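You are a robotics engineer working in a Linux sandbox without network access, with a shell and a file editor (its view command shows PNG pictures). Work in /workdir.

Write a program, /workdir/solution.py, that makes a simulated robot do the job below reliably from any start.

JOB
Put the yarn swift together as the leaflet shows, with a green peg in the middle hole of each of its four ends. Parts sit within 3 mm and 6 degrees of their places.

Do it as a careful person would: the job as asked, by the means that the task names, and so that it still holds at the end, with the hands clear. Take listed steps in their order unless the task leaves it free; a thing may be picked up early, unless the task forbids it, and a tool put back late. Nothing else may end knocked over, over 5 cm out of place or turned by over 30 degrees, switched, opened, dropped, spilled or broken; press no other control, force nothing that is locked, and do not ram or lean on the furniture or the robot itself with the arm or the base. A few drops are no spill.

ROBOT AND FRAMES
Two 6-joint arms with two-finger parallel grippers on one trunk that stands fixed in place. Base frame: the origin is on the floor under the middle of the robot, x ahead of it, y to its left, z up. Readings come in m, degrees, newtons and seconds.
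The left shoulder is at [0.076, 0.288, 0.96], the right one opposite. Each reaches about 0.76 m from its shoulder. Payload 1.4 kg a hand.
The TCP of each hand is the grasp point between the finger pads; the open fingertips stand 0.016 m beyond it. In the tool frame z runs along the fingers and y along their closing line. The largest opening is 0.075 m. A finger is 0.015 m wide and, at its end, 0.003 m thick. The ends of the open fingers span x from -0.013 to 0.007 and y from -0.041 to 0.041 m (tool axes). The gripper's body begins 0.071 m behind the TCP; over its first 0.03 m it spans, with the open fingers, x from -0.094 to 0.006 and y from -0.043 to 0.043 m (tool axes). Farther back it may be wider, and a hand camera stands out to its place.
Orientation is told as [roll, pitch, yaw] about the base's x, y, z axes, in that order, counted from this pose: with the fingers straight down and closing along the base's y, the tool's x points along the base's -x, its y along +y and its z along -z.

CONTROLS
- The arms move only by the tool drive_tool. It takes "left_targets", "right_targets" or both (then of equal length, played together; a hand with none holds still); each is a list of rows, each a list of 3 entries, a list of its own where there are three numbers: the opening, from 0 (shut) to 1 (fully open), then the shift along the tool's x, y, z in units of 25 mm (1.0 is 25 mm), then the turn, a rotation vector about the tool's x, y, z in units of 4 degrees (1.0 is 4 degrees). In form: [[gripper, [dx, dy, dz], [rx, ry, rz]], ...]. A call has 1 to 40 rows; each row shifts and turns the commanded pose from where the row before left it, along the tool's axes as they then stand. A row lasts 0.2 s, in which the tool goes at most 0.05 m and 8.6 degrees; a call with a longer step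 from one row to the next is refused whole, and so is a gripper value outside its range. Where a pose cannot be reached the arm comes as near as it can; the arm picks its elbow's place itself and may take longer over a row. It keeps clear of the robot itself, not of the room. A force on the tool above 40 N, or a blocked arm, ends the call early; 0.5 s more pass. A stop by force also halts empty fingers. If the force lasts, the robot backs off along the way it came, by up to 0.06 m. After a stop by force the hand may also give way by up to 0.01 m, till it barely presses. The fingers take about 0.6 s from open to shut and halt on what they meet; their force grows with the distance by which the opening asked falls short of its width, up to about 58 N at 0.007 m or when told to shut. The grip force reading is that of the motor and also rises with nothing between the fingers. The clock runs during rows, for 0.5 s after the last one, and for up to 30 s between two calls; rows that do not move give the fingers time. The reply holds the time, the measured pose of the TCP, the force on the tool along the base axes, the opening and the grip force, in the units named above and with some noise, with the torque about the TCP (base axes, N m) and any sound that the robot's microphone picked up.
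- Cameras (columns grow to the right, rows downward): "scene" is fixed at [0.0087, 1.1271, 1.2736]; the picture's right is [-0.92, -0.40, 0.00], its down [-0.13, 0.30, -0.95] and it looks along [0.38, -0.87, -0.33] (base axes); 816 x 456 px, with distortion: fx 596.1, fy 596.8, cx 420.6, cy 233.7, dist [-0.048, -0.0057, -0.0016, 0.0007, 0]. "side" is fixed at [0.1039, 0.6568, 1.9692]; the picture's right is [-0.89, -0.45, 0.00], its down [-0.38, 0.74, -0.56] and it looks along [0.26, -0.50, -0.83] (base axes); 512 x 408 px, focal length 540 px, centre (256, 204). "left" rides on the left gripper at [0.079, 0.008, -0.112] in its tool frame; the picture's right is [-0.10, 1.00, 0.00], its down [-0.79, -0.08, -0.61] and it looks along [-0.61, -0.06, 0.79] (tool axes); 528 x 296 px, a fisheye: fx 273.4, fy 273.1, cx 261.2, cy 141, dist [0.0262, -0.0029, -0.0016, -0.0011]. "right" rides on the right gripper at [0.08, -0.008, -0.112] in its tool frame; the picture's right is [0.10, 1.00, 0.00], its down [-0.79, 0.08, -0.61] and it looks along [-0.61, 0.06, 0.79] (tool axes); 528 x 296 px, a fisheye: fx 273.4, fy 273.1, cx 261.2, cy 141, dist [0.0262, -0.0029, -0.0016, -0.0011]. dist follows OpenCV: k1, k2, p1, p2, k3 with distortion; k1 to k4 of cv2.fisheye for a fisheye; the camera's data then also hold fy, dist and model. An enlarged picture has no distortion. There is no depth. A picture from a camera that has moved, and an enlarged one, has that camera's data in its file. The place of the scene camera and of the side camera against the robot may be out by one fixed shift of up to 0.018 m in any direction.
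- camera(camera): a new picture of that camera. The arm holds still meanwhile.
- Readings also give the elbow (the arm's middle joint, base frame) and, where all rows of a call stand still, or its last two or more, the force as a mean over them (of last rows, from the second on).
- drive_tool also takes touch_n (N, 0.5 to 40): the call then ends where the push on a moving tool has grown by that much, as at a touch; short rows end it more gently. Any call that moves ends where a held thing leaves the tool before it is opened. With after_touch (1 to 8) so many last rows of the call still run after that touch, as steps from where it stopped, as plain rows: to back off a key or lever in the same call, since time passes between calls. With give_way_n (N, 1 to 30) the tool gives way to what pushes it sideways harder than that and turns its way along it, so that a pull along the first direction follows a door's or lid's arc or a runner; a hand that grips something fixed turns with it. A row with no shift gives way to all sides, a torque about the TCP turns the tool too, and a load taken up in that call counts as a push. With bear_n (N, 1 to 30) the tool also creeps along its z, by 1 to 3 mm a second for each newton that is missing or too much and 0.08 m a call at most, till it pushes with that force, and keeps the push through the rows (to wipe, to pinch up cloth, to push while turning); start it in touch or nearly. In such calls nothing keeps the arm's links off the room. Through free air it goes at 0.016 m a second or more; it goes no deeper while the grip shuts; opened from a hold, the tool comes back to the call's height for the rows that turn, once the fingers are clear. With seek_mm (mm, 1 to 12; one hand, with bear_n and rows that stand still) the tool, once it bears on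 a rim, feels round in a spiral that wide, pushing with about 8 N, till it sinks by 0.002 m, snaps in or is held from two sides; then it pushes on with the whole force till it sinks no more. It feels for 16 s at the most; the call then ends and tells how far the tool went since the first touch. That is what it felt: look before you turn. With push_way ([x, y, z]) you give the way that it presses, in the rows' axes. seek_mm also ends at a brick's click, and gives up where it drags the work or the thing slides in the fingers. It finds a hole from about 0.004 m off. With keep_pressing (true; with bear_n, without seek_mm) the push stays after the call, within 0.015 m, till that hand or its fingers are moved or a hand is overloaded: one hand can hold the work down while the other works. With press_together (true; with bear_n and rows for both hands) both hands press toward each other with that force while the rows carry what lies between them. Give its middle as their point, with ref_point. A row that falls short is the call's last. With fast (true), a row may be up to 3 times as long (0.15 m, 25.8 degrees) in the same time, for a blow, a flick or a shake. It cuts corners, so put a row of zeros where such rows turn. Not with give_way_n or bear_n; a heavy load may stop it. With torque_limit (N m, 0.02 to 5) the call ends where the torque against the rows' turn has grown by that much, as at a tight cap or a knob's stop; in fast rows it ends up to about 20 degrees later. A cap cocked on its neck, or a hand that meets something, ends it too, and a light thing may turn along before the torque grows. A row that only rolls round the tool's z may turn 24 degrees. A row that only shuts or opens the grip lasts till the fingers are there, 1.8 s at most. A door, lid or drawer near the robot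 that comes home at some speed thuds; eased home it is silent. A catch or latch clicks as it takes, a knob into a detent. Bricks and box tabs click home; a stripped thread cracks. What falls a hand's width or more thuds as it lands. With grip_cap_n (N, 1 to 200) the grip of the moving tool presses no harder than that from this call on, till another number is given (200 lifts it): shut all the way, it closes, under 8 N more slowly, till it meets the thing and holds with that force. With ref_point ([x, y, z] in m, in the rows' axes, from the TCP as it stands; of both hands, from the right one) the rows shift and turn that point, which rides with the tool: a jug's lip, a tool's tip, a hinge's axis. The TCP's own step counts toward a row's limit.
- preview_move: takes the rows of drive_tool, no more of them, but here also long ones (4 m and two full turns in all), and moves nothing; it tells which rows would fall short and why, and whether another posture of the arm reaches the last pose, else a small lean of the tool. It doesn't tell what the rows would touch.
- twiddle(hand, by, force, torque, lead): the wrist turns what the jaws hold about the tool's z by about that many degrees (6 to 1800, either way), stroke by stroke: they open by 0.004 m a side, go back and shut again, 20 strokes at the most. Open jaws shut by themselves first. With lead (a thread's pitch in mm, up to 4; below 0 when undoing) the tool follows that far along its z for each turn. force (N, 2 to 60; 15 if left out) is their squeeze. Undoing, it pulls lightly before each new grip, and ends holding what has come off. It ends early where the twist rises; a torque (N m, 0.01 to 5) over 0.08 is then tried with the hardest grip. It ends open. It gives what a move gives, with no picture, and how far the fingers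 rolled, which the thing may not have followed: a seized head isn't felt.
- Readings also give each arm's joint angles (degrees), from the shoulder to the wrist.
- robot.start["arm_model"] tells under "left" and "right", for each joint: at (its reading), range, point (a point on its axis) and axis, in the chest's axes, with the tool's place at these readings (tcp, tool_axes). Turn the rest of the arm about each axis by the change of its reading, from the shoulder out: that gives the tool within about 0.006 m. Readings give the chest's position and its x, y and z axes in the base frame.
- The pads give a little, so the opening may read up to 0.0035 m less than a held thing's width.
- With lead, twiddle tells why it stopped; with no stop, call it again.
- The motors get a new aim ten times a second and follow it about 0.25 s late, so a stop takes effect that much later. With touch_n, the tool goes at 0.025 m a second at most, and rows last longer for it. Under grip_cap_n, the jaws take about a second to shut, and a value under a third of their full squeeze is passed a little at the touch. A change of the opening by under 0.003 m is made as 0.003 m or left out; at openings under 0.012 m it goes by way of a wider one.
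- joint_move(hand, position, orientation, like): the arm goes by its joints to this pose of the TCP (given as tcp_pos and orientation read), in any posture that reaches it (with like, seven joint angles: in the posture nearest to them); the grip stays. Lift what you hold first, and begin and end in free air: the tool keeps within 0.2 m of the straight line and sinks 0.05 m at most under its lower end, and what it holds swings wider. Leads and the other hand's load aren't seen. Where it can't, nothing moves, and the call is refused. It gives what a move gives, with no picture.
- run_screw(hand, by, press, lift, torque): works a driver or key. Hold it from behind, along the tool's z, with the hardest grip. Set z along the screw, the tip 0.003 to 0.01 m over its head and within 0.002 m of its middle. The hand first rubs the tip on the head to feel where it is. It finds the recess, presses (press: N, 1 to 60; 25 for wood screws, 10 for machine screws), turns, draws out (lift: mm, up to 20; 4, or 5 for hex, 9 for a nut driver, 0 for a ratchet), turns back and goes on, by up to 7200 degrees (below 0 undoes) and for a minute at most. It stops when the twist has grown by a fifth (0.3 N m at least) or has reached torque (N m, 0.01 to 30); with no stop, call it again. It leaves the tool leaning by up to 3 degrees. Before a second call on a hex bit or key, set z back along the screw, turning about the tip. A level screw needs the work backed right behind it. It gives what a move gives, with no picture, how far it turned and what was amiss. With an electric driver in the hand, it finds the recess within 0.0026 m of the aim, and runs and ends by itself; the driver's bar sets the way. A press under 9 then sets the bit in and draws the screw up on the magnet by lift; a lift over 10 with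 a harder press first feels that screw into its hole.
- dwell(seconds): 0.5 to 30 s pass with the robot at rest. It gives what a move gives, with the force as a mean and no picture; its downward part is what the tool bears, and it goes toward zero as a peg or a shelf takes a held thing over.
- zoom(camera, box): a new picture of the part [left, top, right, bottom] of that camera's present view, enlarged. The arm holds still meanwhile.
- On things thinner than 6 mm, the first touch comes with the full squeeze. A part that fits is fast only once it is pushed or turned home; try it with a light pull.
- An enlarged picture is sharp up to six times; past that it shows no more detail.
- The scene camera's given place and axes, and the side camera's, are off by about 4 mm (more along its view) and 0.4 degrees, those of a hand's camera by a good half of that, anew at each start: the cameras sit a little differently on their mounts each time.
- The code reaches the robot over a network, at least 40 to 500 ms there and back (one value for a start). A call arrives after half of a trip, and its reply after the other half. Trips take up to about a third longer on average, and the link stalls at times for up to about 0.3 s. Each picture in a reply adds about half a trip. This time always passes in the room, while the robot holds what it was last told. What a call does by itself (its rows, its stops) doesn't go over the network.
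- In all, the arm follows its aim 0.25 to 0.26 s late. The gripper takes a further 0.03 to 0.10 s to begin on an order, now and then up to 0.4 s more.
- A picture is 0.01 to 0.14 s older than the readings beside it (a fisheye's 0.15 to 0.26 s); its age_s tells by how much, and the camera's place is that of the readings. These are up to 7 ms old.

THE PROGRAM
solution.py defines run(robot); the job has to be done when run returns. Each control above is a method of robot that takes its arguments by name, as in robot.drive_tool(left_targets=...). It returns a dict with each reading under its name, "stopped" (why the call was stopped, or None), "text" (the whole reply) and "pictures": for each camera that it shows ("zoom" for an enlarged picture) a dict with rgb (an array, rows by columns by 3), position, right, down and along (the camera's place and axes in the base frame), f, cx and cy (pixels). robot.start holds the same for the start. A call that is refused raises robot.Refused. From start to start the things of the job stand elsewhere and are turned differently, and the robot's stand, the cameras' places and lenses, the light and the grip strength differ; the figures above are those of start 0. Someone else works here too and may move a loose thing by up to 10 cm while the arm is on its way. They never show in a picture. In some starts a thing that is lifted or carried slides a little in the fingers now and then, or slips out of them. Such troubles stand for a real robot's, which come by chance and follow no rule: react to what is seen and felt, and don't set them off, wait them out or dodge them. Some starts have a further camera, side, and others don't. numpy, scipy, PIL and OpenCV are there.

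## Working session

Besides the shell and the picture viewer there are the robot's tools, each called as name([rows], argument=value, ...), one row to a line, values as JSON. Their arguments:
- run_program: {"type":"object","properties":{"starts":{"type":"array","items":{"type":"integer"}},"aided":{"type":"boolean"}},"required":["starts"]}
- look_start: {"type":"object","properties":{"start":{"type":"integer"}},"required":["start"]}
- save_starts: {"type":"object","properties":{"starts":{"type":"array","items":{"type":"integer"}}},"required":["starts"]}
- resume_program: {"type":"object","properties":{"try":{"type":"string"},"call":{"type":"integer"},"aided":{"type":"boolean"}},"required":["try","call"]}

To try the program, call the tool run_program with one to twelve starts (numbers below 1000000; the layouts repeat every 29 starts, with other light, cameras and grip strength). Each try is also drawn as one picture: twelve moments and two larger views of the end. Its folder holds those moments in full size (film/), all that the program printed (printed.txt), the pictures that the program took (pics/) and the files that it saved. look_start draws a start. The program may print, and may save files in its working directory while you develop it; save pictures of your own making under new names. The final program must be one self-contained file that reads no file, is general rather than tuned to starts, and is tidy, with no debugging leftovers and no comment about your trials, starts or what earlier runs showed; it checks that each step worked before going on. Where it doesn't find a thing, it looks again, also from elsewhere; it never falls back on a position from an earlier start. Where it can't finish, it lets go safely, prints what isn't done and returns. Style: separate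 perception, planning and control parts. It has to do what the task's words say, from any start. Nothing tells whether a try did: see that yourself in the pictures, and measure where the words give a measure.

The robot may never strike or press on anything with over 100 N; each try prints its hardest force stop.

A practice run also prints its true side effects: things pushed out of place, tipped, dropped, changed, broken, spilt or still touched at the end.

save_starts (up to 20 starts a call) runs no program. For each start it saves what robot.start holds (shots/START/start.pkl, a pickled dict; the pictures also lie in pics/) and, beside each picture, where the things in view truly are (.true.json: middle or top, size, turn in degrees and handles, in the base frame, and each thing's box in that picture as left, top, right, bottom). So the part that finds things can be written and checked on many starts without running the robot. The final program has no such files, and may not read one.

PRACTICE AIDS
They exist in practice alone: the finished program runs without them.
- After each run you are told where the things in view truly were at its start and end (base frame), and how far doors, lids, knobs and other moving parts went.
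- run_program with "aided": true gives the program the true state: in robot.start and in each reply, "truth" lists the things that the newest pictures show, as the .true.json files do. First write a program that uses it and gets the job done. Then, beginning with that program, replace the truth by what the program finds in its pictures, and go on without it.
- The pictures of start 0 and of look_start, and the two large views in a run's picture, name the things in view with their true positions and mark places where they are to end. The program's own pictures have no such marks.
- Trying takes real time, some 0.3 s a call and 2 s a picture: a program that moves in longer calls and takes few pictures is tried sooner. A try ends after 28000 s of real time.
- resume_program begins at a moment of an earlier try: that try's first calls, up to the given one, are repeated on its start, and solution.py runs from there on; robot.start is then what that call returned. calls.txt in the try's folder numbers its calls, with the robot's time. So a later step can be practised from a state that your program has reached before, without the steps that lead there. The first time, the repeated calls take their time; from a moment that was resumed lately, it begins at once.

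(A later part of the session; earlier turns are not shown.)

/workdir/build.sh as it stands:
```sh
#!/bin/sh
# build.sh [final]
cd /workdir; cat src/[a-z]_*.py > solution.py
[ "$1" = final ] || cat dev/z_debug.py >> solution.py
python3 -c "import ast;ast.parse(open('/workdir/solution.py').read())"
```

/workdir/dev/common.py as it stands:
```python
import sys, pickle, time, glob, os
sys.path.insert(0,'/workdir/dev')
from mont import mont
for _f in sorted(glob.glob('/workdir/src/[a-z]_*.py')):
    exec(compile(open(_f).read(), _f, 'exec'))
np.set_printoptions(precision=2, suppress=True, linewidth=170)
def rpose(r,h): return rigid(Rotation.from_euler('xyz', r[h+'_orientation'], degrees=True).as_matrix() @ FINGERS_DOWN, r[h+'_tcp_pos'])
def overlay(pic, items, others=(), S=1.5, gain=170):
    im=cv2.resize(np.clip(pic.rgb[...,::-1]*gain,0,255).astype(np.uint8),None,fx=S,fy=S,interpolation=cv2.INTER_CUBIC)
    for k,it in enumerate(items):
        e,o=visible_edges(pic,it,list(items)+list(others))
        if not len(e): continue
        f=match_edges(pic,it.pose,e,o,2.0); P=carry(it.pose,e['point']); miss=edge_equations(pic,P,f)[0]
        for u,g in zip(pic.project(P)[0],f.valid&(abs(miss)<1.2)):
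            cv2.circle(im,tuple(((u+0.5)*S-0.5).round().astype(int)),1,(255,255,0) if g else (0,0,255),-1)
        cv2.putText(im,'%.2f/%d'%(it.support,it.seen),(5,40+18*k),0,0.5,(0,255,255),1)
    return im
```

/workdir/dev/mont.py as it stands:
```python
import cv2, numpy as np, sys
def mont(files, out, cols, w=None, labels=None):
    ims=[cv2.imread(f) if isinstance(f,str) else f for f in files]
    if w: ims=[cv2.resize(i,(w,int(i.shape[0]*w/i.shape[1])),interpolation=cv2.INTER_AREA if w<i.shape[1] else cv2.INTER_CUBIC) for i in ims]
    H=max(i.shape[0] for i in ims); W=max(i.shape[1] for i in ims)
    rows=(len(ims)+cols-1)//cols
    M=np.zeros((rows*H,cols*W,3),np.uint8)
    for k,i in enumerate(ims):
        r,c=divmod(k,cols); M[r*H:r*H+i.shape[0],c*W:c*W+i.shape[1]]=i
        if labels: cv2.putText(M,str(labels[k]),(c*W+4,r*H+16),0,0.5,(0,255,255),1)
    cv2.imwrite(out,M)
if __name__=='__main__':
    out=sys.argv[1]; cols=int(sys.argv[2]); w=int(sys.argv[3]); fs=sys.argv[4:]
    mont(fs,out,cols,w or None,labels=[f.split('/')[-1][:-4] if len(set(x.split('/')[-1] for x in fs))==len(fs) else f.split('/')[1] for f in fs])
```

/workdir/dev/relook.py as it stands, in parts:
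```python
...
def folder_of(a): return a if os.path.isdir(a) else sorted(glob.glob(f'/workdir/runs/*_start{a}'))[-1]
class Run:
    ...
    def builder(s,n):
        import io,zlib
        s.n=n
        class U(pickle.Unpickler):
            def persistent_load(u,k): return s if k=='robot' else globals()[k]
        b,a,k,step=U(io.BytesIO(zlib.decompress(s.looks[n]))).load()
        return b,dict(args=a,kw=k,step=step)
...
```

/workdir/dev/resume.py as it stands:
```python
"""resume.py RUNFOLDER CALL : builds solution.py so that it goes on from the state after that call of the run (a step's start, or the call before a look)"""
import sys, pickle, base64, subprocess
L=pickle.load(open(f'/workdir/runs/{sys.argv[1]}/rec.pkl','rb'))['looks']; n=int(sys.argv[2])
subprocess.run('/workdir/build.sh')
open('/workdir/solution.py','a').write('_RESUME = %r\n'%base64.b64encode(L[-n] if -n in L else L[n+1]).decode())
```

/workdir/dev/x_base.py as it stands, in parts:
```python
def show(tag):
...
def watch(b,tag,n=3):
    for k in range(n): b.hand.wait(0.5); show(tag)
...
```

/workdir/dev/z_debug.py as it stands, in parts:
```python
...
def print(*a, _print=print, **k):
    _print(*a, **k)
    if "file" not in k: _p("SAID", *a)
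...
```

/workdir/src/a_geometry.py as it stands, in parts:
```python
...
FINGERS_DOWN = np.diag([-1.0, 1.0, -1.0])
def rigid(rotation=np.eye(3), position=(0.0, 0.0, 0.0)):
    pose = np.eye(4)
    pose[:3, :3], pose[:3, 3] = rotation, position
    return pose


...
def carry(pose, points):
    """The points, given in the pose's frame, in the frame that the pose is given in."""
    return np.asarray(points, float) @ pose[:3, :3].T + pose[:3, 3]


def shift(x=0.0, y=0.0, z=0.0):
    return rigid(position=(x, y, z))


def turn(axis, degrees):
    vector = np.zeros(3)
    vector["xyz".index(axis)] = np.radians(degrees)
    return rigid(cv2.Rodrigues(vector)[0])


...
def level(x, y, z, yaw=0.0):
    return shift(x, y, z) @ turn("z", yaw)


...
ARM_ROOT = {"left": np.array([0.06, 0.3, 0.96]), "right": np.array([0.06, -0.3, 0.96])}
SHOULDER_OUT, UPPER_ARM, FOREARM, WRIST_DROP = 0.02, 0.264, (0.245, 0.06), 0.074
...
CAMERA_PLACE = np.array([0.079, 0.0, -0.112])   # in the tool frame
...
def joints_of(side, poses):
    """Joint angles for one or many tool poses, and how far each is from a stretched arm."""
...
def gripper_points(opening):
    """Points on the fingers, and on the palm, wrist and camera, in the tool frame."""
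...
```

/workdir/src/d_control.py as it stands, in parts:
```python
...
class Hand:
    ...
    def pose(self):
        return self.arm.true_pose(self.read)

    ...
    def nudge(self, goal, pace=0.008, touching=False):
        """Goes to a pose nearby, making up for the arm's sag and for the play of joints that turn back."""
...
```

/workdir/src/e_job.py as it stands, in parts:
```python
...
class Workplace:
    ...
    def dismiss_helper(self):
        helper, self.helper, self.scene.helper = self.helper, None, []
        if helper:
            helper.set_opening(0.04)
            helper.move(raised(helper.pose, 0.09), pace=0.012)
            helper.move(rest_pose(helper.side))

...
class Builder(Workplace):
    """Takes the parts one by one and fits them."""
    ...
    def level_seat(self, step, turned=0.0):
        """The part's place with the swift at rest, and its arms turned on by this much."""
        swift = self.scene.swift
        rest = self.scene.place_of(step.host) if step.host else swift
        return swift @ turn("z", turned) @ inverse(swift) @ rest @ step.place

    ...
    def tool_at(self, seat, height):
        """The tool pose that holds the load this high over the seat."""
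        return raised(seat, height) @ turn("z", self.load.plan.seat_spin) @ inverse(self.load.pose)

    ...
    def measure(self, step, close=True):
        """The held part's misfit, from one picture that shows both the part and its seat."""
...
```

```bash
cd /workdir && sed -n '285,400p' runs/036_start16/trace.txt | cut -c1-150; cat dev/relook.py; cat dev/t52.py
```

```text
     nudge err[0.1 -0.2 -1.4] lag[0.7 -0.0 0.1] F[0 0 -0] w39.8
  #286 r p394 p499 W[-2 -0] grasp[-0.1 -1.6 -1.5][-0.3 0.3 -0.1]
     jaw 0 -> 14.5
  #289 r p399 p479 W[-1 -1] h17.7 m[-27.9 -219.8] l1.0 t0.0 above15.3
   > steady
     jaw 40 -> 40.4
  #292 l p199 p296 ft89 lo98 up97 ba72 W[-1 1]
     nudge err[0.2 0.7 -2.6] lag[0.1 -0.4 -0.1] F[-0 1 -0] w40.4
  #294 l p199 p298 ft99 lo99 up96 ba60 W[-1 0]
     nudge err[0.2 0.0 -0.7] lag[0.3 -1.2 -1.2] F[-0 -0 1] w40.4
  #296 l p299 ft99 lo94 up95 W[-1 1]
     jaw 0 -> 14.7
  #299 r p199 p498 ft95 lo99 up93 ba82 W[-1 -0] h116.8 m[-2.4 0.2] l0.6 t0.0 above116.6
   > plug_in
  #300 r p497 ft99 lo99 up99 W[-1 -0] h116.5 m[-2.7 0.1] l0.8 t0.0 above116.7
     nudge err[1.9 -0.4 0.4] lag[1.8 1.0 0.3] F[-0 0 1] w14.5
  #302 r p498 ft99 lo99 up99 ba86 W[-1 -1] h42.8 m[0.9 -0.8] l0.8 t0.0 above43.0
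     nudge err[-1.1 -0.1 -1.0] lag[0.1 1.6 -0.5] F[-0 -0 1] w14.5
  #304 r p497 lo99 up92 ba83 W[-1 -1] h22.8 m[-1.9 0.6] l0.2 t0.0 above22.9
     nudge err[0.8 0.4 -1.2] lag[1.4 1.7 0.3] F[0 1 -0] w14.5
  #306 r p498 lo99 up94 ba79 W[-1 -1] h17.5 m[0.2 0.2] l0.2 t0.0 above17.8
     nudge err[0.3 0.8 -0.0] lag[0.6 1.3 1.6] F[-0 0 0] w14.5
  #308 r p496 lo99 up83 ba67 W[-1 0] h15.8 m[0.1 -0.4] l0.4 t0.0 above16.0
     nudge err[-0.2 -0.4 -0.2] lag[0.4 0.6 1.1] F[-1 -0 0] w14.5
  #310 r p498 lo99 up91 ba80 W[-2 -0] h14.5 m[-0.3 -0.0] l0.2 t0.0 above14.7
     nudge err[0.4 -0.5 -0.2] lag[0.5 0.8 1.2] F[0 0 0] w14.5
  #312 r p496 lo99 up91 ba76 W[-1 -0] h11.3 m[-0.1 0.1] l0.1 t0.0 above11.6
     nudge err[-0.4 -0.4 0.1] lag[0.2 1.0 1.4] F[0 0 -0] w14.5
  #314 r p499 lo99 up93 ba69 W[-1 -1] h8.5 m[-0.2 0.0] l0.3 t0.0 above8.8
     nudge err[0.2 0.1 0.7] lag[0.6 1.3 1.3] F[0 0 -0] w14.5
  #316 r p498 lo99 up93 ba80 W[-1 -1] h6.3 m[0.1 0.0] l0.3 t0.0 above6.5
     nudge err[-0.3 0.2 -1.2] lag[0.5 1.4 0.6] F[0 0 -0] w14.5
  #318 r p487 lo99 up78 ba64 W[-1 -0] h2.1 m[-0.5 -0.0] l0.1 t0.0 above2.5
   > let_go
     jaw 40 -> 39.6
     jaw 40 -> 39.6
  #324 r p199 p495 ft95 lo98 up96 ba87 W[-1 -0] h1.2 m[-0.7 -0.1] l0.2 t0.0
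STEP third peg #324 seat [0.449 0.014 0.788] yaw 0 errors [0.2 -0.1 0.1 -0.0 -0.5 1.3][-1 2 -0] [-0.1 0.3 0.1 1.2 -0.0 -0.8][7 -2 0]
TAKE third peg #324 t=503.2 right tilt 20 x0 spins 0 45 cost 1 at [0.402 -0.306 0.764]
     jaw 40 -> 39.6
  #327 r p387 W[-2 -2] grasp[-1.0 1.5 102.8][0.5 0.0 0.2]
     nudge err[0.5 -0.1 0.2] lag[0.3 0.7 0.7] F[1 -0 0] w39.6
  #329 r p393 W[-2 -1] grasp[0.2 -1.3 62.6][0.4 0.1 -0.2]
     nudge err[-1.3 0.1 0.2] lag[-0.0 1.2 0.6] F[-0 0 0] w39.6
  #331 r p397 W[-2 -1] grasp[-1.6 -0.8 0.5][0.3 0.5 0.2]
     jaw 0 -> 14.5
  #334 r p392 W[-1 -1] h12.3 m[-52.6 -321.4] l0.4 t0.0 above12.7
   > steady
     jaw 40 -> 39.6
  #337 l p185 p298 p491 ft87 lo98 up96 ba91 W[-2 -1]
     nudge err[1.3 -1.1 -0.4] lag[0.8 -2.7 1.9] F[1 0 1] w39.6
  #339 l p191 p298 p499 lo99 up83 ba95 W[-1 -1]
     nudge err[0.4 1.1 -0.0] lag[0.2 -1.5 2.0] F[-0 1 1] w39.6
  #341 l p196 p299 p498 lo98 ba99 W[-1 -0]
     jaw 0 -> 14.5
  #344 r p291 p399 lo99 up99 W[-1 0] h114.9 m[-3.0 -3.1] l0.3 t0.0 above114.8
   > plug_in
  #345 r p399 up99 W[-1 -1] h114.9 m[-2.4 -2.4] l0.6 t0.0 above114.7
     nudge err[1.2 2.5 8.9] lag[0.6 1.6 3.0] F[-0 -1 0] w14.5
  #347 r p399 up99 W[-0 -1] h50.7 m[3.9 1.6] l0.8 t0.0 above50.7
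     nudge err[-1.0 -0.3 -1.4] lag[-0.0 -0.6 -2.1] F[-4 -2 -0] w14.5
  #349 r p399 up99 W[-1 -1] h23.9 m[-0.6 1.9] l0.1 t0.0 above23.3
     nudge err[0.9 -1.0 0.1] lag[1.3 -0.1 0.2] F[1 2 -0] w14.5
  #351 r p398 up99 W[-0 -1] h18.6 m[-1.1 -0.8] l0.2 t0.0 above19.0
     nudge err[-0.6 -0.6 -0.5] lag[0.7 1.1 -0.2] F[-1 -1 0] w14.5
  #353 r p399 up99 W[-1 -1] h18.3 m[-1.1 -1.8] l0.3 t0.0 above18.3
     nudge err[1.8 0.9 -2.0] lag[1.4 1.8 0.5] F[2 0 0] w14.5
  #355 r p398 up99 W[-1 0] h16.9 m[1.8 -1.3] l0.3 t0.0 above16.8
     nudge err[-0.2 -1.0 1.7] lag[-0.4 1.0 2.3] F[2 0 1] w14.5
  #357 r p397 up99 W[-1 0] h20.4 m[-0.8 -0.9] l0.1 t0.0 above20.7
     nudge err[-0.5 0.5 0.0] lag[-0.4 2.0 0.5] F[-1 1 -1] w14.5
  #359 r p397 up99 W[-2 0] h19.1 m[-0.2 0.6] l0.2 t0.0 above19.1
     nudge err[1.7 0.7 2.1] lag[0.5 1.6 0.5] F[0 0 -0] w14.5
  #361 r p398 up99 W[-1 -0] h17.9 m[1.7 0.0] l0.2 t0.0 above18.0
     nudge err[-0.5 -0.4 -2.5] lag[-1.2 1.0 -1.7] F[1 1 -0] w14.5
  #363 r p393 up99 W[-1 -0] h16.2 m[-0.7 0.1] l0.2 t0.0 above16.4
     nudge err[-0.2 0.8 0.9] lag[-0.8 1.5 0.9] F[-0 -1 -1] w14.5
  #365 r p399 up99 W[-1 -0] h16.2 m[0.4 0.3] l0.1 t0.0 above16.2
     nudge err[1.1 0.3 1.6] lag[-0.4 0.8 -0.0] F[0 -0 -0] w14.5
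  #367 r p395 up99 W[-0 -1] h16.6 m[0.8 0.4] l0.1 t0.0 above16.8
     nudge err[-0.8 -0.8 -3.3] lag[-1.5 0.4 -1.8] F[-3 -3 -1] w14.5
  #369 r p397 up99 W[-1 -1] h12.8 m[-0.3 -0.1] l0.1 t0.0 above12.7
     nudge err[0.3 0.1 0.4] lag[-0.7 1.0 1.2] F[-1 -0 -1] w14.5
  #371 r p399 up99 W[-1 -1] h10.4 m[-0.1 0.2] l0.2 t0.0 above10.3
     nudge err[0.2 0.2 0.6] lag[-1.1 0.9 0.6] F[2 1 -0] w14.5
  #373 r p399 up99 W[-1 -1] h7.8 m[-0.1 0.2] l0.2 t0.0 above7.9
     nudge err[-0.6 0.2 -2.3] lag[-1.0 0.8 0.0] F[1 -1 0] w14.5
  #375 r p396 ft99 up98 W[-1 -0] h2.5 m[-0.3 -0.0] l0.1 t0.0 above2.7
     nudge err[-0.1 -0.0 1.9] lag[-0.0 0.2 2.5] F[0 1 0] w14.5
  #377 r p398 ft99 up99 W[-1 -0] h2.4 m[-0.2 0.0] l0.1 t0.0 above2.7
     nudge err[0.5 -0.8 -0.7] lag[-0.1 0.4 0.9] F[-1 -1 0] w14.5
  #379 r p399 ft99 up99 W[-1 -1] h0.3 m[-0.3 -0.0] l0.1 t0.0 above0.7
   > let_go
     jaw 40 -> 39.6
     jaw 40 -> 39.6
  #385 r p294 p397 lo98 up99 W[-0 -1] h0.1 m[0.2 -0.1] l0.7 t0.0
  #388 r p199 p299 p399 p499 ft78 lo97 up94 ba86 W[0 -1] h0.3 m[-0.3 -0.0] l0.4 t0.0
SAID The yarn swift is together.
END real 1064s cpu 66s calls 389
"""relook.py RUN call[:fit] ... : repeats these looks with the present source from the recorded state; overlays them"""
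from common import *
def folder_of(a): return a if os.path.isdir(a) else sorted(glob.glob(f'/workdir/runs/*_start{a}'))[-1]
class Run:
    def __init__(s,folder):
        s.folder=folder; D=pickle.load(open(folder+'/rec.pkl','rb')); s.start,s.calls,s.looks=D['start'],D['calls'],D['looks']
        files=sorted(glob.glob(folder+'/pics/*_zoom.png'),key=lambda f:int(os.path.basename(f).split('_')[0]))
        s.files=dict(zip([n+1 for n,c in enumerate(s.calls) if c[0]=='zoom'][::-1],files[::-1]))
    def zoom(s,**k):
        r=dict(s.calls[s.n-1][2]); r['pictures']={'zoom':dict(r['pictures']['zoom'],rgb=cv2.imread(s.files[s.n])[...,::-1])}; return r
    def builder(s,n):
        import io,zlib
        s.n=n
        class U(pickle.Unpickler):
            def persistent_load(u,k): return s if k=='robot' else globals()[k]
        b,a,k,step=U(io.BytesIO(zlib.decompress(s.looks[n]))).load()
        return b,dict(args=a,kw=k,step=step)
    def look(s,n,**over):
        """(builder, seen, fits, picture)"""
        b,L=s.builder(n); G=fit.__globals__; inner=G['fit']; fits=[]; pics=[]
        def spy(picture,items,others=()):
            r=inner(picture,items,others); fits.append((picture,items,others,r)); return r
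        G['fit']=spy; take=b.hand.picture; b.hand.picture=lambda *a:(pics.append(take(*a)),pics[0])[1]
        try: seen=b.look(*L['args'],**{**L['kw'],**over})
        finally: G['fit']=inner
        return b,seen,fits,pics[0].moved(b.hand.pose@inverse(pics[0].tool))
    def truth(s,n): return s.calls[n-1][2].get('truth') or []
if __name__=='__main__':
    ims=[]; R=None
    for a in sys.argv[1:]:
        if a.startswith('s') or a.startswith('runs'): R=Run(folder_of(a[1:] if a[0]=='s' else a)); continue
        n=int(a.split(':')[0]); b,seen,fits,q=R.look(n)
        print(n,sorted(seen),len(fits),' | '.join(' '.join('%.2f/%d'%(i.support,i.seen) for i in f[3][1]) for f in fits[-6:]))
        if ':' in a:
            p,items,others,(q,res)=fits[int(a.split(':')[1])]; im=overlay(q,res,others,S=1)
        else: im=overlay(q,[b.scene.things[k] for k in seen],[v for k,v in b.scene.things.items() if k not in seen and v.shape is not BOARD],S=1)
        cv2.putText(im,a,(5,18),0,0.6,(0,255,0),2); ims.append(im)
    mont(ims,'/workdir/dev/m1.png',min(3,len(ims)))
from relook import *
for f in sorted(glob.glob('/workdir/runs/035_start*')):
    R=Run(f)
    for n in sorted((k for k in R.looks if k<0),reverse=True):
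        b,L=R.builder(n)
        if L['step'].name in PEGS: break
    sc=b.scene; sc.helper=[]; t=time.time(); steps=b.peg_steps(); t=time.time()-t
    out=[]
    for k,s in enumerate(steps):
        seat=b.level_seat(s); p=plan_transfer(b.arms,sc.things[s.name],[seat],sc.besides(s.name)); d=(seat-sc.swift)[:2,3]
        o='%4.0f %s%.0f c%.0f'%(np.degrees(np.arctan2(d[1],d[0])),p.side[0],lean_of(p.grip.tool),p.cost)
        if k>1:
            h=plan_hold(b.arms,p,seat,sc.things[s.opposite],sc.besides(s.name,s.opposite))
            if h:
                T=sc.things[s.opposite].pose@turn('z',h.spin)@h.grip.tool; W=seat@turn('z',p.seat_spin)@p.grip.tool
                gap=nearest_gap(carry(T,np.concatenate(gripper_points(0.04))),[Item(HAND,W)])+0.025
                o+=' hold t%.0f d%.0f yaw%.0f c%.0f gap%.0f'%(lean_of(h.grip.tool),h.grip.depth*1000,wrap(yaw_of(T)-180),h.cost,1000*gap)
            else: o+=' NOHOLD'
        out.append(o); sc.things[s.name]=Item(SEATED_PEG,seat)
    print(f[-2:],np.round(sc.swift[:2,3],2),'%.0fs'%t,' |'.join(out))
```

```bash
cd /workdir/dev && cat > t53.py <<'EOF'
from relook import *
R=Run(folder_of('40')); print({s:[ (j['at'],j['range']) for j in R.start['arm_model'][s]['joints']] for s in ('left',)} if 'joints' in R.start['arm_model']['left'] else R.start['arm_model']['left'])
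for s,ns in (('40',(338,340,341,343,345,347,351,374,375)),('42',(296,298,300,302,304,306))):
    R=Run(folder_of(s))
    for n in ns:
        c=R.calls[n-1]
        if 'left_joint angles' in c[2]:
            ang=c[2]['left_orientation']; P=rigid(Rotation.from_euler('xyz',ang,degrees=True).as_matrix()@FINGERS_DOWN,c[2]['left_tcp_pos'])
            print(s,n,c[2]['left_joint angles'],np.round(joints_of('left',P)[0],1),c[2]['left_tcp_pos'],ang)
    n=max(k for k in R.looks if 0<k<=ns[2]); b,L=R.builder(n); print(b.hands['left'].arm.errors.round(1))
EOF
python3 t53.py; cat common.py | head -60
```

```text
{'at': [-20.22, 6.22, 0.0, 102.64, 70.95, 90.77, -20.27], 'range': [[-148.0, 173.0], [-88.0, 118.0], [0.0, 0.0], [2.0, 175.0], [-88.0, 88.0], [2.0, 178.0], [-118.0, 118.0]], 'point': [[0.06, 0.3, -0.0409], [0.0788, 0.3069, 0.0], [0.0788, 0.3069, 0.0], [0.1056, 0.3168, 0.2624], [0.3414, 0.4036, 0.24], [0.3787, 0.4174, 0.1661], [0.3416, 0.4042, 0.1307]], 'axis': [[0.0, 0.0, -1.0], [-0.3456, 0.9384, 0.0], [0.0, 0.0, 0.0], [-0.3456, 0.9384, 0.0], [-0.3456, 0.9384, 0.0], [0.9384, 0.3456, 0.0032], [0.0016, -0.0137, 0.9999]], 'slides': [False, False, False, False, False, False, False], 'tcp': [0.2973, 0.406, -0.0002], 'tool_axes': [[-1.0, 0.0008, 0.0016], [0.0008, 0.9999, 0.0137], [-0.0016, 0.0137, -0.9999]]}
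40 338 [31.5, 35.7, 0.0, 64.8, 55.4, 92.5, 1.2] [-31.5  35.8  64.6  55.5   2.4   1.2] [0.4758, 0.0526, 0.9518] [1.9, -24.1, -30.2]
40 340 [30.7, 51.7, 0.0, 45.5, 83.5, 103.0, 117.4] [-30.6  51.7  45.6  83.4  12.9 117.5] [0.4856, 0.047, 0.907] [-5.4, -11.8, 87.3]
40 341 [29.0, 51.8, 0.0, 46.3, 83.4, 102.5, 117.6] [-29.   51.9  46.   83.5  12.5 117.5] [0.4898, 0.0592, 0.9031] [-4.5, -11.8, 88.8]
40 343 [28.6, 49.6, 0.0, 49.9, 83.9, 104.5, 117.6] [-28.6  49.7  49.7  84.1  14.5 117.6] [0.4817, 0.0739, 0.9048] [-3.7, -14.4, 89.0]
40 345 [28.8, 49.6, 0.0, 50.4, 84.0, 104.5, 117.7] [-28.8  49.5  50.5  83.9  14.5 117.7] [0.4792, 0.0739, 0.9024] [-3.3, -14.6, 88.8]
40 347 [28.9, 49.4, 0.0, 50.8, 83.9, 104.3, 117.7] [-28.9  49.4  50.9  83.8  14.2 117.7] [0.4774, 0.0732, 0.9017] [-3.0, -14.5, 88.7]
40 351 [29.3, 47.1, 0.0, 53.6, 83.3, 104.6, 116.9] [-29.3  47.   53.7  83.2  14.6 117. ] [0.4701, 0.0745, 0.9078] [-3.1, -14.8, 87.6]
40 374 [23.6, 48.5, 0.0, 43.1, 82.9, 100.2, 100.6] [-23.6  48.5  43.2  82.8  10.1 100.5] [0.5091, 0.0891, 0.9446] [-7.4, -8.9, 78.0]
40 375 [24.8, 45.5, 0.0, 47.5, 83.8, 100.7, 104.3] [-24.8  45.4  47.6  83.7  10.7 104.3] [0.4916, 0.0887, 0.9477] [-5.8, -9.6, 80.3]
[ 0.1  0.5  0.3  3.3 -1.5 -0.3  2.6 -1.2 -0.5 17.5  6.5  2.4 -0.3 -0.2 -0.9  0.3 -0.1  0. ]
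42 296 [25.6, 23.0, 0.0, 85.1, 47.7, 87.5, -2.8] [-25.5  22.9  85.2  47.6  -2.5  -2.8] [0.4486, 0.1088, 0.9472] [-1.2, -24.4, -28.6]
42 298 [27.1, 36.7, 0.0, 72.5, 75.8, 105.7, 117.4] [-27.1  36.7  72.5  75.8  15.8 117.4] [0.4441, 0.1119, 0.9022] [-2.8, -16.3, 90.0]
42 300 [27.0, 37.3, 0.0, 76.1, 71.7, 105.9, 117.9] [-27.   37.4  76.1  71.6  15.9 117.9] [0.4446, 0.1131, 0.8819] [-2.9, -16.4, 90.6]
42 302 [26.8, 38.6, 0.0, 79.1, 67.5, 106.0, 117.8] [-26.8  38.6  79.1  67.5  16.  117.8] [0.4458, 0.1148, 0.8603] [-2.9, -16.6, 90.7]
42 304 [26.8, 38.9, 0.0, 78.7, 67.8, 106.0, 117.8] [-26.8  38.9  78.6  67.9  16.1 117.8] [0.4462, 0.1145, 0.86] [-2.7, -16.7, 90.6]
42 306 [26.7, 38.9, 0.0, 78.7, 67.7, 106.0, 117.7] [-26.7  38.8  78.8  67.6  16.  117.7] [0.4466, 0.115, 0.8599] [-2.8, -16.6, 90.7]
[-0.3 -0.2  0.5  3.6  1.  -1.   4.  -0.7 -2.7 20.  -1.7 -0.3 -0.   0.4  0.   0.1 -0.1  0. ]
import sys, pickle, time, glob, os
sys.path.insert(0,'/workdir/dev')
from mont import mont
for _f in sorted(glob.glob('/workdir/src/[a-z]_*.py')):
    exec(compile(open(_f).read(), _f, 'exec'))
np.set_printoptions(precision=2, suppress=True, linewidth=170)
def rpose(r,h): return rigid(Rotation.from_euler('xyz', r[h+'_orientation'], degrees=True).as_matrix() @ FINGERS_DOWN, r[h+'_tcp_pos'])
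def overlay(pic, items, others=(), S=1.5, gain=170):
    im=cv2.resize(np.clip(pic.rgb[...,::-1]*gain,0,255).astype(np.uint8),None,fx=S,fy=S,interpolation=cv2.INTER_CUBIC)
    for k,it in enumerate(items):
        e,o=visible_edges(pic,it,list(items)+list(others))
        if not len(e): continue
        f=match_edges(pic,it.pose,e,o,2.0); P=carry(it.pose,e['point']); miss=edge_equations(pic,P,f)[0]
        for u,g in zip(pic.project(P)[0],f.valid&(abs(miss)<1.2)):
            cv2.circle(im,tuple(((u+0.5)*S-0.5).round().astype(int)),1,(255,255,0) if g else (0,0,255),-1)
        cv2.putText(im,'%.2f/%d'%(it.support,it.seen),(5,40+18*k),0,0.5,(0,255,255),1)
    return im
```

```bash
cd /workdir/dev && cat > t54.py <<'EOF'
from relook import *
from scipy.spatial import cKDTree
def skeleton(side,pose):
    sw,sh,el,pi,ro,sp=joints_of(side,pose)[0]
    S=level(*ARM_ROOT[side],sw)@shift(SHOULDER_OUT)@turn('y',sh); E=S@shift(z=UPPER_ARM)@turn('y',el-90)
    P=E@shift(FOREARM[0],0,FOREARM[1])@turn('y',pi-90); W=P@shift(z=-WRIST_DROP)
    return dict(shoulder=S[:3,3],elbow=E[:3,3],pitch=P[:3,3],wrist=W[:3,3],palm=carry(pose,(-0.044,0,-0.07)),tcp=pose[:3,3],cam=carry(pose,CAMERA_PLACE))
def segs(k): return {a+'-'+b:np.linspace(k[a],k[b],30) for a,b in (('shoulder','elbow'),('elbow','pitch'),('pitch','wrist'),('wrist','palm'),('palm','tcp'),('cam','cam'))}
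if __name__=='__main__':
  for s,ns in (('34',(333,340,399)),('14',(294,299,341)),('17',(308,313,341)),('16',(298,317,343,378)),('42',(253,277))):
    R=Run(folder_of(s))
    for n in ns:
        while 'left_tcp_pos' not in R.calls[n-1][2]: n-=1
        r=R.calls[n-1][2]; L,Rr=rpose(r,'left'),rpose(r,'right')
        A,B=segs(skeleton('left',L)),segs(skeleton('right',Rr))
        d=sorted((round(1000*cKDTree(A[a]).query(B[b])[0].min()),a,b) for a in A for b in B)[:4]
        g=cKDTree(carry(L,np.concatenate(gripper_points(0.015)))).query(carry(Rr,np.concatenate(gripper_points(0.015))))[0].min()
        print(s,n,'gap %.0f'%(1000*g),d)
EOF
python3 t54.py; cat xrun.sh x_base.py | head -80
```

```text
34 333 gap 2 [(109, 'pitch-wrist', 'palm-tcp'), (109, 'pitch-wrist', 'wrist-palm'), (112, 'elbow-pitch', 'palm-tcp'), (112, 'elbow-pitch', 'wrist-palm')]
34 340 gap 3 [(108, 'pitch-wrist', 'palm-tcp'), (108, 'pitch-wrist', 'wrist-palm'), (111, 'elbow-pitch', 'palm-tcp'), (111, 'elbow-pitch', 'wrist-palm')]
34 398 gap 1 [(113, 'pitch-wrist', 'palm-tcp'), (113, 'pitch-wrist', 'wrist-palm'), (115, 'elbow-pitch', 'palm-tcp'), (115, 'elbow-pitch', 'wrist-palm')]
14 294 gap 3 [(111, 'elbow-pitch', 'palm-tcp'), (111, 'elbow-pitch', 'wrist-palm'), (111, 'pitch-wrist', 'palm-tcp'), (111, 'pitch-wrist', 'wrist-palm')]
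14 299 gap 3 [(111, 'elbow-pitch', 'palm-tcp'), (111, 'elbow-pitch', 'wrist-palm'), (111, 'pitch-wrist', 'palm-tcp'), (111, 'pitch-wrist', 'wrist-palm')]
14 341 gap 3 [(112, 'elbow-pitch', 'palm-tcp'), (112, 'elbow-pitch', 'wrist-palm'), (112, 'pitch-wrist', 'palm-tcp'), (112, 'pitch-wrist', 'wrist-palm')]
17 308 gap 3 [(93, 'elbow-pitch', 'palm-tcp'), (93, 'elbow-pitch', 'wrist-palm'), (104, 'pitch-wrist', 'palm-tcp'), (104, 'pitch-wrist', 'wrist-palm')]
17 313 gap 3 [(93, 'elbow-pitch', 'palm-tcp'), (93, 'elbow-pitch', 'wrist-palm'), (104, 'pitch-wrist', 'palm-tcp'), (104, 'pitch-wrist', 'wrist-palm')]
17 341 gap 4 [(101, 'elbow-pitch', 'palm-tcp'), (101, 'elbow-pitch', 'wrist-palm'), (114, 'pitch-wrist', 'palm-tcp'), (114, 'pitch-wrist', 'wrist-palm')]
16 298 gap 53 [(172, 'pitch-wrist', 'palm-tcp'), (172, 'pitch-wrist', 'wrist-palm'), (173, 'wrist-palm', 'palm-tcp'), (173, 'wrist-palm', 'wrist-palm')]
16 317 gap 34 [(155, 'palm-tcp', 'palm-tcp'), (155, 'palm-tcp', 'wrist-palm'), (155, 'wrist-palm', 'palm-tcp'), (155, 'wrist-palm', 'wrist-palm')]
16 343 gap 61 [(153, 'wrist-palm', 'cam-cam'), (156, 'pitch-wrist', 'cam-cam'), (169, 'palm-tcp', 'cam-cam'), (173, 'elbow-pitch', 'cam-cam')]
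16 378 gap 32 [(126, 'palm-tcp', 'cam-cam'), (126, 'wrist-palm', 'cam-cam'), (155, 'elbow-pitch', 'elbow-pitch'), (155, 'pitch-wrist', 'elbow-pitch')]
42 253 gap 54 [(143, 'palm-tcp', 'cam-cam'), (143, 'wrist-palm', 'cam-cam'), (175, 'pitch-wrist', 'cam-cam'), (191, 'pitch-wrist', 'elbow-pitch')]
42 277 gap 52 [(112, 'palm-tcp', 'cam-cam'), (126, 'wrist-palm', 'cam-cam'), (167, 'pitch-wrist', 'elbow-pitch'), (167, 'wrist-palm', 'elbow-pitch')]
#!/bin/sh
# xrun.sh RUNFOLDER CALL experiment.py
cd /workdir; python3 dev/resume.py $1 $2; cat dev/x_base.py dev/$3 >> solution.py; python3 -c "import ast;ast.parse(open('/workdir/solution.py').read())"
def show(tag):
    r=_STATE["last"]; T=r.get("truth") or []
    b=[t for t in T if t['name'].endswith('base')]
    if not b: return _p(tag,'no base')
    o=np.array(b[0]['centre']); arms=[t for t in T if t['name'].endswith('swift arm')]
    pegs=[t for t in T if 'yarn peg' in t['name'] and np.linalg.norm((t['centre']-o)[:2])<0.2]
    pegs.sort(key=lambda t:np.arctan2(*(t['centre']-o)[1::-1]))
    _p('X',_STATE['call'],tag,r.get('time_s') or '','b%d,%d'%tuple(np.round(o[:2]*1000)),' '.join('a%d/%d/%d'%(round(t['centre'][2]*1000)-779,t['yaw'],min(t['tilt'],180-t['tilt'])) for t in arms),
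       ' '.join('p%d/%d/%d'%(round(t['centre'][2]*1000)-822,t['yaw'],t['tilt']) for t in pegs),*[s[0]+_f(r[s+'_force'],0) for s in SIDES if s+'_force' in r])
def watch(b,tag,n=3):
    for k in range(n): b.hand.wait(0.5); show(tag)
Builder.withdraw=lambda self: None
```

```bash
cd /workdir/dev && ls -t x*.py | head; for f in $(ls -t x[0-9]*.py | head -3); do echo "--- $f"; cat $f; done; cat resume.py
```

```text
x3.py
x2.py
x1.py
x_base.py
x_calib.py
--- x3.py
def experiment(b):
    for side in SIDES: b.use(side)
    for side in ("right","left"):
        hand=b.use(side)
        for x,y in [(0.45,0.3),(0.36,0.28),(0.58,0.32),(0.72,0.4),(0.6,0.05),(0.45,0.03),(0.33,0.03)]:
            b.travel(overview(hand.arm,(x,y*SIDES[side])))
            _LOOKS[_STATE["call"]+1]=_dumps((b,(),{},None))
            hand.picture(b.reckoning,WIDE_VIEW)
Builder.build=experiment
--- x2.py
def experiment(b):
    right, scene = b.hand, b.scene
    step=[s for s in b.steps if s.name=="fourth peg"][0]
    b.travel(level(0.36,-0.33,0.95,0)@pointing(10))
    left=b.hand=b.hands["left"]
    hub=(scene.swift@shift(z=ARM_SEAT+BAR_HEIGHT/2))[:3,3]
    tool=level(*hub,yaw_of(scene.swift)+45-180)@grip_at(0,0,42)
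    tool=shift(*(hub-carry(tool,(0.005,0,0.016))))@tool
    left.set_opening(0.016)
    b.travel(raised(tool,0.12)); b.look(); show('over')
    b.travel(raised(tool,0.04)); b.look(); show('over')
    left.nudge(raised(tool,0.018)); b.look()
    left.nudge(raised(tool,0.006)); b.look()
    left.nudge(raised(tool,-0.003)); b.look(); show('touch')
    low=swayed(left.aim[:3,3],-15*left.give(hub))@left.aim
    left._drive(blend("left",left.aim,low,np.linspace(0.1,1,10))); show('clamped'); b.look()
    _p('X hand off',_d(tool,left.pose))
    hand=b.hand=right
    end=(b.level_seat(step)@shift(x=0.02*np.sign(step.place[0,3])))[:3,3]
    tool=level(*end,wrap(yaw_of(scene.place_of("lower arm"))+90,180))@grip_at(0,0,10)
    hand.set_opening(0.0)
    b.travel(raised(tool,0.04)); b.look(); show('above')
    for depth,n in ((0.008,1),(0.012,1),(0.016,1),(0.022,1)):
        hand.move(raised(tool,0.02)); hand.move(raised(tool,0.01))
        hand.nudge(raised(tool,-depth),pace=0.004); show('press %.1f at %.1f'%(depth*1000,1000*(hand.pose-tool)[2,3]))
        hand._drive([raised(hand.aim,0.04)]); show('snap %d'%n)
        watch(b,'  wait',2)
    b.hand=left
    left._drive(blend("left",left.aim,raised(left.read,0.01),np.linspace(0.1,1,10))); show('unclamped')
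    watch(b,'  wait',2)
Builder.build=experiment
--- x1.py
def experiment(b):
    hand, scene = b.hand, b.scene
    step=[s for s in b.steps if s.name=="fourth peg"][0]
    end=(b.level_seat(step)@shift(x=0.02*np.sign(step.place[0,3])))[:3,3]
    yaw=yaw_of(scene.place_of("lower arm"))+90
    yaw=wrap(yaw,180)
    tool=level(*end,yaw)@grip_at(0,0,10)
    hand.set_opening(0.0)
    b.travel(raised(tool,0.04)); b.look(); show('above')
    hand.nudge(raised(tool,0.01)); b.look()
    for depth,n in ((0.003,8),(0.003,1),(0.005,1),(0.008,8),(0.008,1),(0.012,1),(0.012,1)):
        hand.move(raised(tool,0.02)); hand.move(raised(tool,0.01))
        hand.nudge(raised(tool,-depth),pace=0.002); show('press %.1f at %.1f'%(depth*1000,1000*(hand.pose-tool)[2,3]))
        hand._drive([raised(hand.aim,0.024*(k+1)/n) for k in range(n)]); show('snap %d'%n)
        watch(b,'  wait',2)
Builder.build=experiment
"""resume.py RUNFOLDER CALL : builds solution.py so that it goes on from the state after that call of the run (a step's start, or the call before a look)"""
import sys, pickle, base64, subprocess
L=pickle.load(open(f'/workdir/runs/{sys.argv[1]}/rec.pkl','rb'))['looks']; n=int(sys.argv[2])
subprocess.run('/workdir/build.sh')
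open('/workdir/solution.py','a').write('_RESUME = %r\n'%base64.b64encode(L[-n] if -n in L else L[n+1]).decode())
```

```bash
cd /workdir/dev && cat > x4.py <<'EOF'
def experiment(b):
    hand, scene = b.hand, b.scene
    step=[s for s in b.steps if s.name==b.load.name][0]
    def rough(tag,off,push):
        for h in (0.03,0.021,0.02):
            b.measure(step); hand.nudge(b.tool_at(b.level_seat(step)@shift(off),h))
        b.measure(step)
        hand.nudge(b.tool_at(b.level_seat(step)@shift(off),0.017-push),pace=0.004); show(tag+' push'); b.measure(step)
        for k in (0.0,-0.7):
            hand.nudge(b.tool_at(b.level_seat(step)@shift(k*off),0.017-push-0.002),pace=0.004,touching=True); show(tag+' slide'); m=b.measure(step)
            if m.height<0.014: break
        watch(b,'  wait',1)
        hand.nudge(b.tool_at(b.level_seat(step),0.022),pace=0.003); show('  out')
    for off,push in itertools.product((0.0012,-0.0012,0.0022,-0.0022),(0.003,0.006,0.009)):
        rough('held %.1f %.0f'%(off*1000,push*1000),off,push)
    hand.nudge(b.tool_at(b.level_seat(step),0.09)); b.dismiss_helper()
    for off,push in itertools.product((0.0012,-0.0012,0.0022,-0.0022),(0.003,0.006)):
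        rough('free %.1f %.0f'%(off*1000,push*1000),off,push)
Builder.build=experiment
EOF
./xrun.sh 036_start16 344 x4.py
```

```text
(no output)
```

resume_program(try="036_start16", call=344, aided=true)

```text
start 16: the program ran to its end; ended at 788 s after 219 calls; force stops 0; side effects: swift peg on the floor; swift peg is still touched; picture: runs/037_start16/film.png
truly, at the start (base frame, m): swift base middle [0.466, 0.01, 0.77], turned -158.0 degrees; dark cross foot middle [0.402, 0.288, 0.763], turned 5.0 degrees; bearing disc middle [0.549, -0.11, 0.746], turned 18.0 degrees; swift arm middle [0.503, 0.375, 0.762], turned -1.0 degrees; swift arm middle [0.389, 0.448, 0.763], turned 5.0 degrees; green yarn peg middle [0.305, -0.205, 0.798], turned -90.0 degrees; green yarn peg middle [0.305, -0.305, 0.798], turned -90.0 degrees; green yarn peg middle [0.405, -0.205, 0.798], turned -90.0 degrees; green yarn peg middle [0.405, -0.305, 0.798], turned -90.0 degrees; swift peg board middle [0.405, -0.265, 0.752], turned -90.0 degrees; swift bar board middle [0.396, 0.368, 0.747], turned -85.0 degrees; yarn swift leaflet middle [0.756, 0.045, 0.873], turned -98.0 degrees
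truly, at the end (base frame, m): swift base middle [0.346, 0.028, 0.77], turned 93.0 degrees; dark cross foot middle [0.347, 0.028, 0.749], turned 3.0 degrees; bearing disc middle [0.347, 0.028, 0.765], turned 35.0 degrees; swift arm middle [0.346, 0.028, 0.78], turned -134.0 degrees; swift arm middle [0.346, 0.028, 0.781], turned -44.0 degrees; green yarn peg middle [-0.099, 0.476, 0.008], turned -150.0 degrees; green yarn peg middle [0.271, -0.048, 0.824], turned 78.0 degrees; green yarn peg middle [0.418, 0.107, 0.826], turned -125.0 degrees; green yarn peg middle [0.445, 0.037, 0.84], turned -58.0 degrees; yarn swift leaflet middle [0.756, 0.045, 0.873], turned -98.0 degrees; swift bar board middle [0.396, 0.368, 0.747], turned -85.0 degrees; swift peg board middle [0.404, -0.266, 0.752], turned -90.0 degrees
truly, parts that move: closet door slides from 0 (shut) to 880 (open) mm: 880 at the start, 880 to 880 on the way, 880 at the end
Not finished: the swift is not where it was.
```

```bash
cd /workdir && f=$(ls -d runs/* | tail -1); echo $f; grep -E "^X|SAID|!!|Trace" $f/trace.txt | cut -c1-150 | grep -v "  out" | head -120
```

```text
runs/037_start16
X 8 held 1.2 3 push 553.8 b345,14 a0/-90/0 a0/0/0 p0/-43/0 p16/-50/0 p0/-44/0 p0/-43/0 l[0 -0 3] r[1 2 2]
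X 10 held 1.2 3 slide 556.0 b345,14 a0/-90/0 a0/0/0 p0/-43/0 p16/-50/0 p0/-44/0 p0/-43/0 l[-0 -0 1] r[-3 -3 -1]
X 12 held 1.2 3 slide 557.8 b345,14 a0/-90/0 a0/0/0 p0/-43/0 p16/-50/0 p0/-44/0 p0/-43/0 l[1 0 0] r[1 0 1]
X 14   wait 559.7 b345,14 a0/-90/0 a0/0/0 p0/-43/0 p16/-50/0 p0/-44/0 p0/-43/0 l[0 -0 0] r[1 1 1]
X 23 held 1.2 6 push 570.1 b345,14 a0/-90/0 a0/0/0 p1/-43/0 p0/-43/0 p16/-50/1 p0/-44/0 l[-0 0 -0] r[-2 -0 2]
X 25 held 1.2 6 slide 572.2 b345,14 a0/-90/0 a0/1/0 p1/-43/0 p0/-43/0 p16/-50/1 p0/-44/0 l[-1 -0 1] r[0 0 2]
X 27 held 1.2 6 slide 573.9 b345,14 a0/-89/0 a0/1/0 p1/-43/0 p0/-43/0 p16/-50/1 p0/-44/0 l[-0 -0 1] r[1 1 2]
X 29   wait 575.7 b345,14 a0/-89/0 a0/1/0 p1/-43/0 p0/-43/0 p16/-50/1 p0/-44/0 l[-0 1 1] r[1 1 3]
X 38 held 1.2 9 push 586.5 b345,14 a0/-89/0 a0/1/0 p1/-43/0 p0/-43/0 p16/-50/1 p0/-43/0 l[-0 -0 1] r[-0 0 3]
X 40 held 1.2 9 slide 588.6 b345,14 a0/-89/0 a0/1/0 p1/-43/0 p0/-43/0 p16/-49/1 p0/-43/0 l[-0 0 2] r[1 1 3]
X 42 held 1.2 9 slide 590.4 b345,14 a0/-89/0 a0/1/0 p1/-43/0 p0/-43/0 p16/-49/1 p0/-43/0 l[-0 -0 1] r[0 -0 3]
X 44   wait 592.2 b345,14 a0/-89/0 a0/1/0 p1/-42/0 p0/-43/0 p16/-49/1 p0/-43/0 l[-0 0 0] r[-0 0 2]
X 53 held -1.2 3 push 602.4 b345,14 a0/-89/0 a0/1/0 p1/-42/0 p0/-43/0 p17/-49/0 p0/-43/0 l[-0 -0 2] r[-1 -1 0]
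X 55 held -1.2 3 slide 604.3 b345,14 a0/-89/0 a0/1/0 p1/-42/0 p0/-43/0 p16/-49/0 p0/-43/0 l[1 0 1] r[-2 -1 1]
X 57 held -1.2 3 slide 606.2 b345,14 a0/-89/0 a0/1/0 p1/-42/0 p0/-43/0 p16/-49/0 p0/-43/0 l[-0 0 0] r[-1 -2 0]
X 59   wait 608.0 b345,14 a0/-89/0 a0/1/0 p1/-42/0 p0/-43/0 p16/-49/0 p0/-43/0 l[0 0 0] r[0 -0 2]
X 68 held -1.2 6 push 618.2 b345,14 a0/-89/0 a0/1/0 p0/-42/0 p0/-43/0 p17/-49/0 p0/-43/0 l[-1 1 1] r[-0 1 2]
X 70 held -1.2 6 slide 620.1 b345,14 a0/-89/0 a0/1/0 p0/-42/0 p0/-43/0 p17/-49/0 p0/-43/0 l[-0 -0 1] r[-2 -1 2]
X 72 held -1.2 6 slide 622.4 b345,14 a0/-89/0 a0/1/0 p0/-42/0 p0/-42/0 p17/-49/0 p0/-43/0 l[-0 -1 1] r[-1 0 2]
X 74   wait 624.3 b345,14 a0/-89/0 a0/1/0 p0/-42/0 p0/-42/0 p17/-49/0 p0/-43/0 l[0 0 0] r[-1 0 3]
X 83 held -1.2 9 push 634.5 b345,14 a0/-89/0 a0/1/0 p0/-42/0 p0/-42/0 p10/-49/0 p0/-43/0 l[-0 1 1] r[1 -1 1]
X 85 held -1.2 9 slide 636.5 b345,14 a0/-89/0 a0/1/0 p0/-42/0 p0/-42/0 p8/-49/0 p0/-43/0 l[-0 1 0] r[0 -1 0]
X 87   wait 638.4 b345,14 a0/-89/0 a0/1/0 p0/-42/0 p0/-42/0 p8/-49/0 p0/-43/0 l[0 -0 0] r[-0 0 1]
X 96 held 2.2 3 push 649.1 b345,14 a0/-89/0 a0/1/0 p0/-42/0 p0/-42/0 p17/-49/0 p0/-43/0 l[-0 0 1] r[3 2 1]
X 98 held 2.2 3 slide 651.3 b345,14 a0/-89/0 a0/1/0 p0/-42/0 p0/-42/0 p17/-49/0 p0/-43/0 l[-0 1 0] r[1 1 1]
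X 100 held 2.2 3 slide 653.0 b345,14 a0/-89/0 a0/1/0 p0/-42/0 p0/-42/0 p17/-49/1 p0/-43/0 l[0 -1 0] r[1 0 1]
X 102   wait 654.9 b345,14 a0/-89/0 a0/1/0 p0/-42/0 p0/-42/0 p17/-49/1 p0/-43/0 l[1 0 1] r[1 0 1]
X 111 held 2.2 6 push 664.7 b345,14 a0/-89/0 a0/1/0 p0/-42/0 p0/-42/0 p17/-49/0 p0/-43/0 l[-1 -0 1] r[1 -1 3]
X 113 held 2.2 6 slide 666.9 b345,14 a0/-89/0 a0/1/0 p0/-42/0 p0/-42/0 p17/-49/0 p0/-43/0 l[-1 -0 0] r[2 0 2]
X 115 held 2.2 6 slide 668.7 b345,14 a0/-89/0 a0/1/0 p0/-42/0 p0/-42/0 p17/-49/1 p0/-43/0 l[-1 -0 1] r[1 0 2]
X 117   wait 670.5 b345,14 a0/-89/0 a0/1/0 p0/-42/0 p0/-42/0 p17/-49/1 p0/-43/0 l[1 -0 1] r[1 1 2]
X 126 held 2.2 9 push 680.7 b345,14 a0/-89/0 a0/1/0 p0/-42/0 p0/-42/0 p17/-49/0 p0/-43/0 l[0 -1 2] r[0 0 3]
X 128 held 2.2 9 slide 682.8 b345,14 a0/-89/0 a0/1/0 p0/-42/0 p0/-42/0 p17/-49/1 p0/-43/0 l[-0 0 1] r[1 0 4]
X 130 held 2.2 9 slide 684.7 b345,14 a0/-89/0 a0/1/0 p0/-42/0 p0/-42/0 p17/-49/1 p0/-43/0 l[-0 -1 2] r[1 0 3]
X 132   wait 686.5 b345,14 a0/-89/0 a0/1/0 p0/-42/0 p0/-42/0 p17/-49/1 p0/-43/0 l[-0 1 1] r[1 -1 2]
X 141 held -2.2 3 push 696.8 b345,14 a0/-89/0 a0/1/0 p0/-42/0 p0/-42/0 p17/-49/0 p0/-43/0 l[-0 0 0] r[0 1 2]
X 143 held -2.2 3 slide 698.6 b345,14 a0/-89/0 a0/1/0 p0/-42/0 p0/-42/0 p16/-49/0 p0/-43/0 l[0 -0 0] r[2 2 1]
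X 145 held -2.2 3 slide 700.6 b345,14 a0/-89/0 a0/1/0 p0/-42/0 p0/-42/0 p16/-49/0 p0/-43/0 l[-1 -1 0] r[-1 -1 0]
X 147   wait 702.4 b345,14 a0/-89/0 a0/1/0 p0/-42/0 p0/-42/0 p16/-49/0 p0/-43/0 l[-0 0 -0] r[-2 -0 1]
X 156 held -2.2 6 push 712.6 b345,14 a0/-89/0 a0/1/0 p0/-42/0 p0/-42/0 p17/-49/0 p0/-43/0 l[0 0 2] r[-2 -1 2]
X 158 held -2.2 6 slide 714.5 b345,14 a0/-89/0 a0/1/0 p0/-42/0 p0/-42/0 p17/-49/0 p0/-43/0 l[0 -1 1] r[-1 -1 2]
X 160 held -2.2 6 slide 716.5 b345,14 a0/-89/0 a0/1/0 p0/-42/0 p0/-42/0 p17/-49/0 p0/-43/0 l[0 -0 0] r[-1 -1 3]
X 162   wait 718.4 b345,14 a0/-89/0 a0/1/0 p0/-42/0 p0/-42/0 p17/-49/0 p0/-43/0 l[-1 -1 1] r[-2 -1 2]
X 171 held -2.2 9 push 728.3 b345,15 a0/-89/0 a0/1/0 p0/-42/0 p0/-42/0 p17/-49/0 p0/-43/0 l[-1 -0 1] r[-1 -2 1]
X 173 held -2.2 9 slide 730.2 b345,15 a0/-89/0 a0/2/0 p0/-42/0 p0/-42/0 p17/-49/0 p0/-43/0 l[-0 -0 2] r[-2 -1 3]
X 175 held -2.2 9 slide 732.1 b345,15 a0/-89/0 a0/2/0 p0/-42/0 p0/-42/0 p17/-49/0 p0/-43/0 l[-1 1 2] r[-2 -2 4]
X 177   wait 734.0 b345,15 a0/-89/0 a0/2/0 p0/-42/0 p0/-42/0 p17/-49/0 p0/-43/0 l[0 -1 2] r[-2 -1 2]
X 190 free 1.2 3 push 757.4 b345,15 a0/-89/0 a0/2/0 p1/-42/0 p0/-42/0 p16/-49/0 p0/-43/0 l[-0 -0 -1] r[-0 -0 0]
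X 192 free 1.2 3 slide 759.6 b345,15 a0/-89/0 a0/2/1 p2/-42/1 p0/-42/0 p15/-49/0 p0/-43/0 l[-0 -1 -0] r[-4 -3 -1]
X 194 free 1.2 3 slide 761.5 b345,15 a0/-89/0 a0/2/1 p3/-42/1 p0/-42/0 p15/-49/0 p0/-43/0 l[-0 -0 -1] r[4 3 0]
X 196   wait 763.3 b345,15 a0/-89/0 a0/2/1 p2/-42/1 p0/-42/0 p15/-49/0 p0/-43/0 l[0 -0 -2] r[2 1 0]
X 205 free 1.2 6 push 773.5 b345,15 a0/-89/0 a1/2/1 p3/-42/1 p0/-42/0 p14/-49/0 p0/-43/0 l[-1 -0 -0] r[0 0 2]
X 207 free 1.2 6 slide 775.4 b345,15 a0/-88/0 a1/2/2 p5/-41/2 p0/-42/0 p13/-49/0 p0/-43/0 l[-0 -1 -0] r[0 0 1]
X 209 free 1.2 6 slide 777.6 b345,19 a1/-90/2 a1/0/2 p1/-11/5 p11/-49/1 p4/-34/3 p0/-34/2 l[1 -0 -0] r[2 0 1]
X 211   wait 779.4 b346,27 a1/-95/1 a2/-5/1 p2/52/4 p11/-60/1 p0/4/1 p3/-59/2 l[-0 -0 0] r[0 1 0]
   !! 215 heard: thud, thud
SAID Not finished: the swift is not where it was.
```

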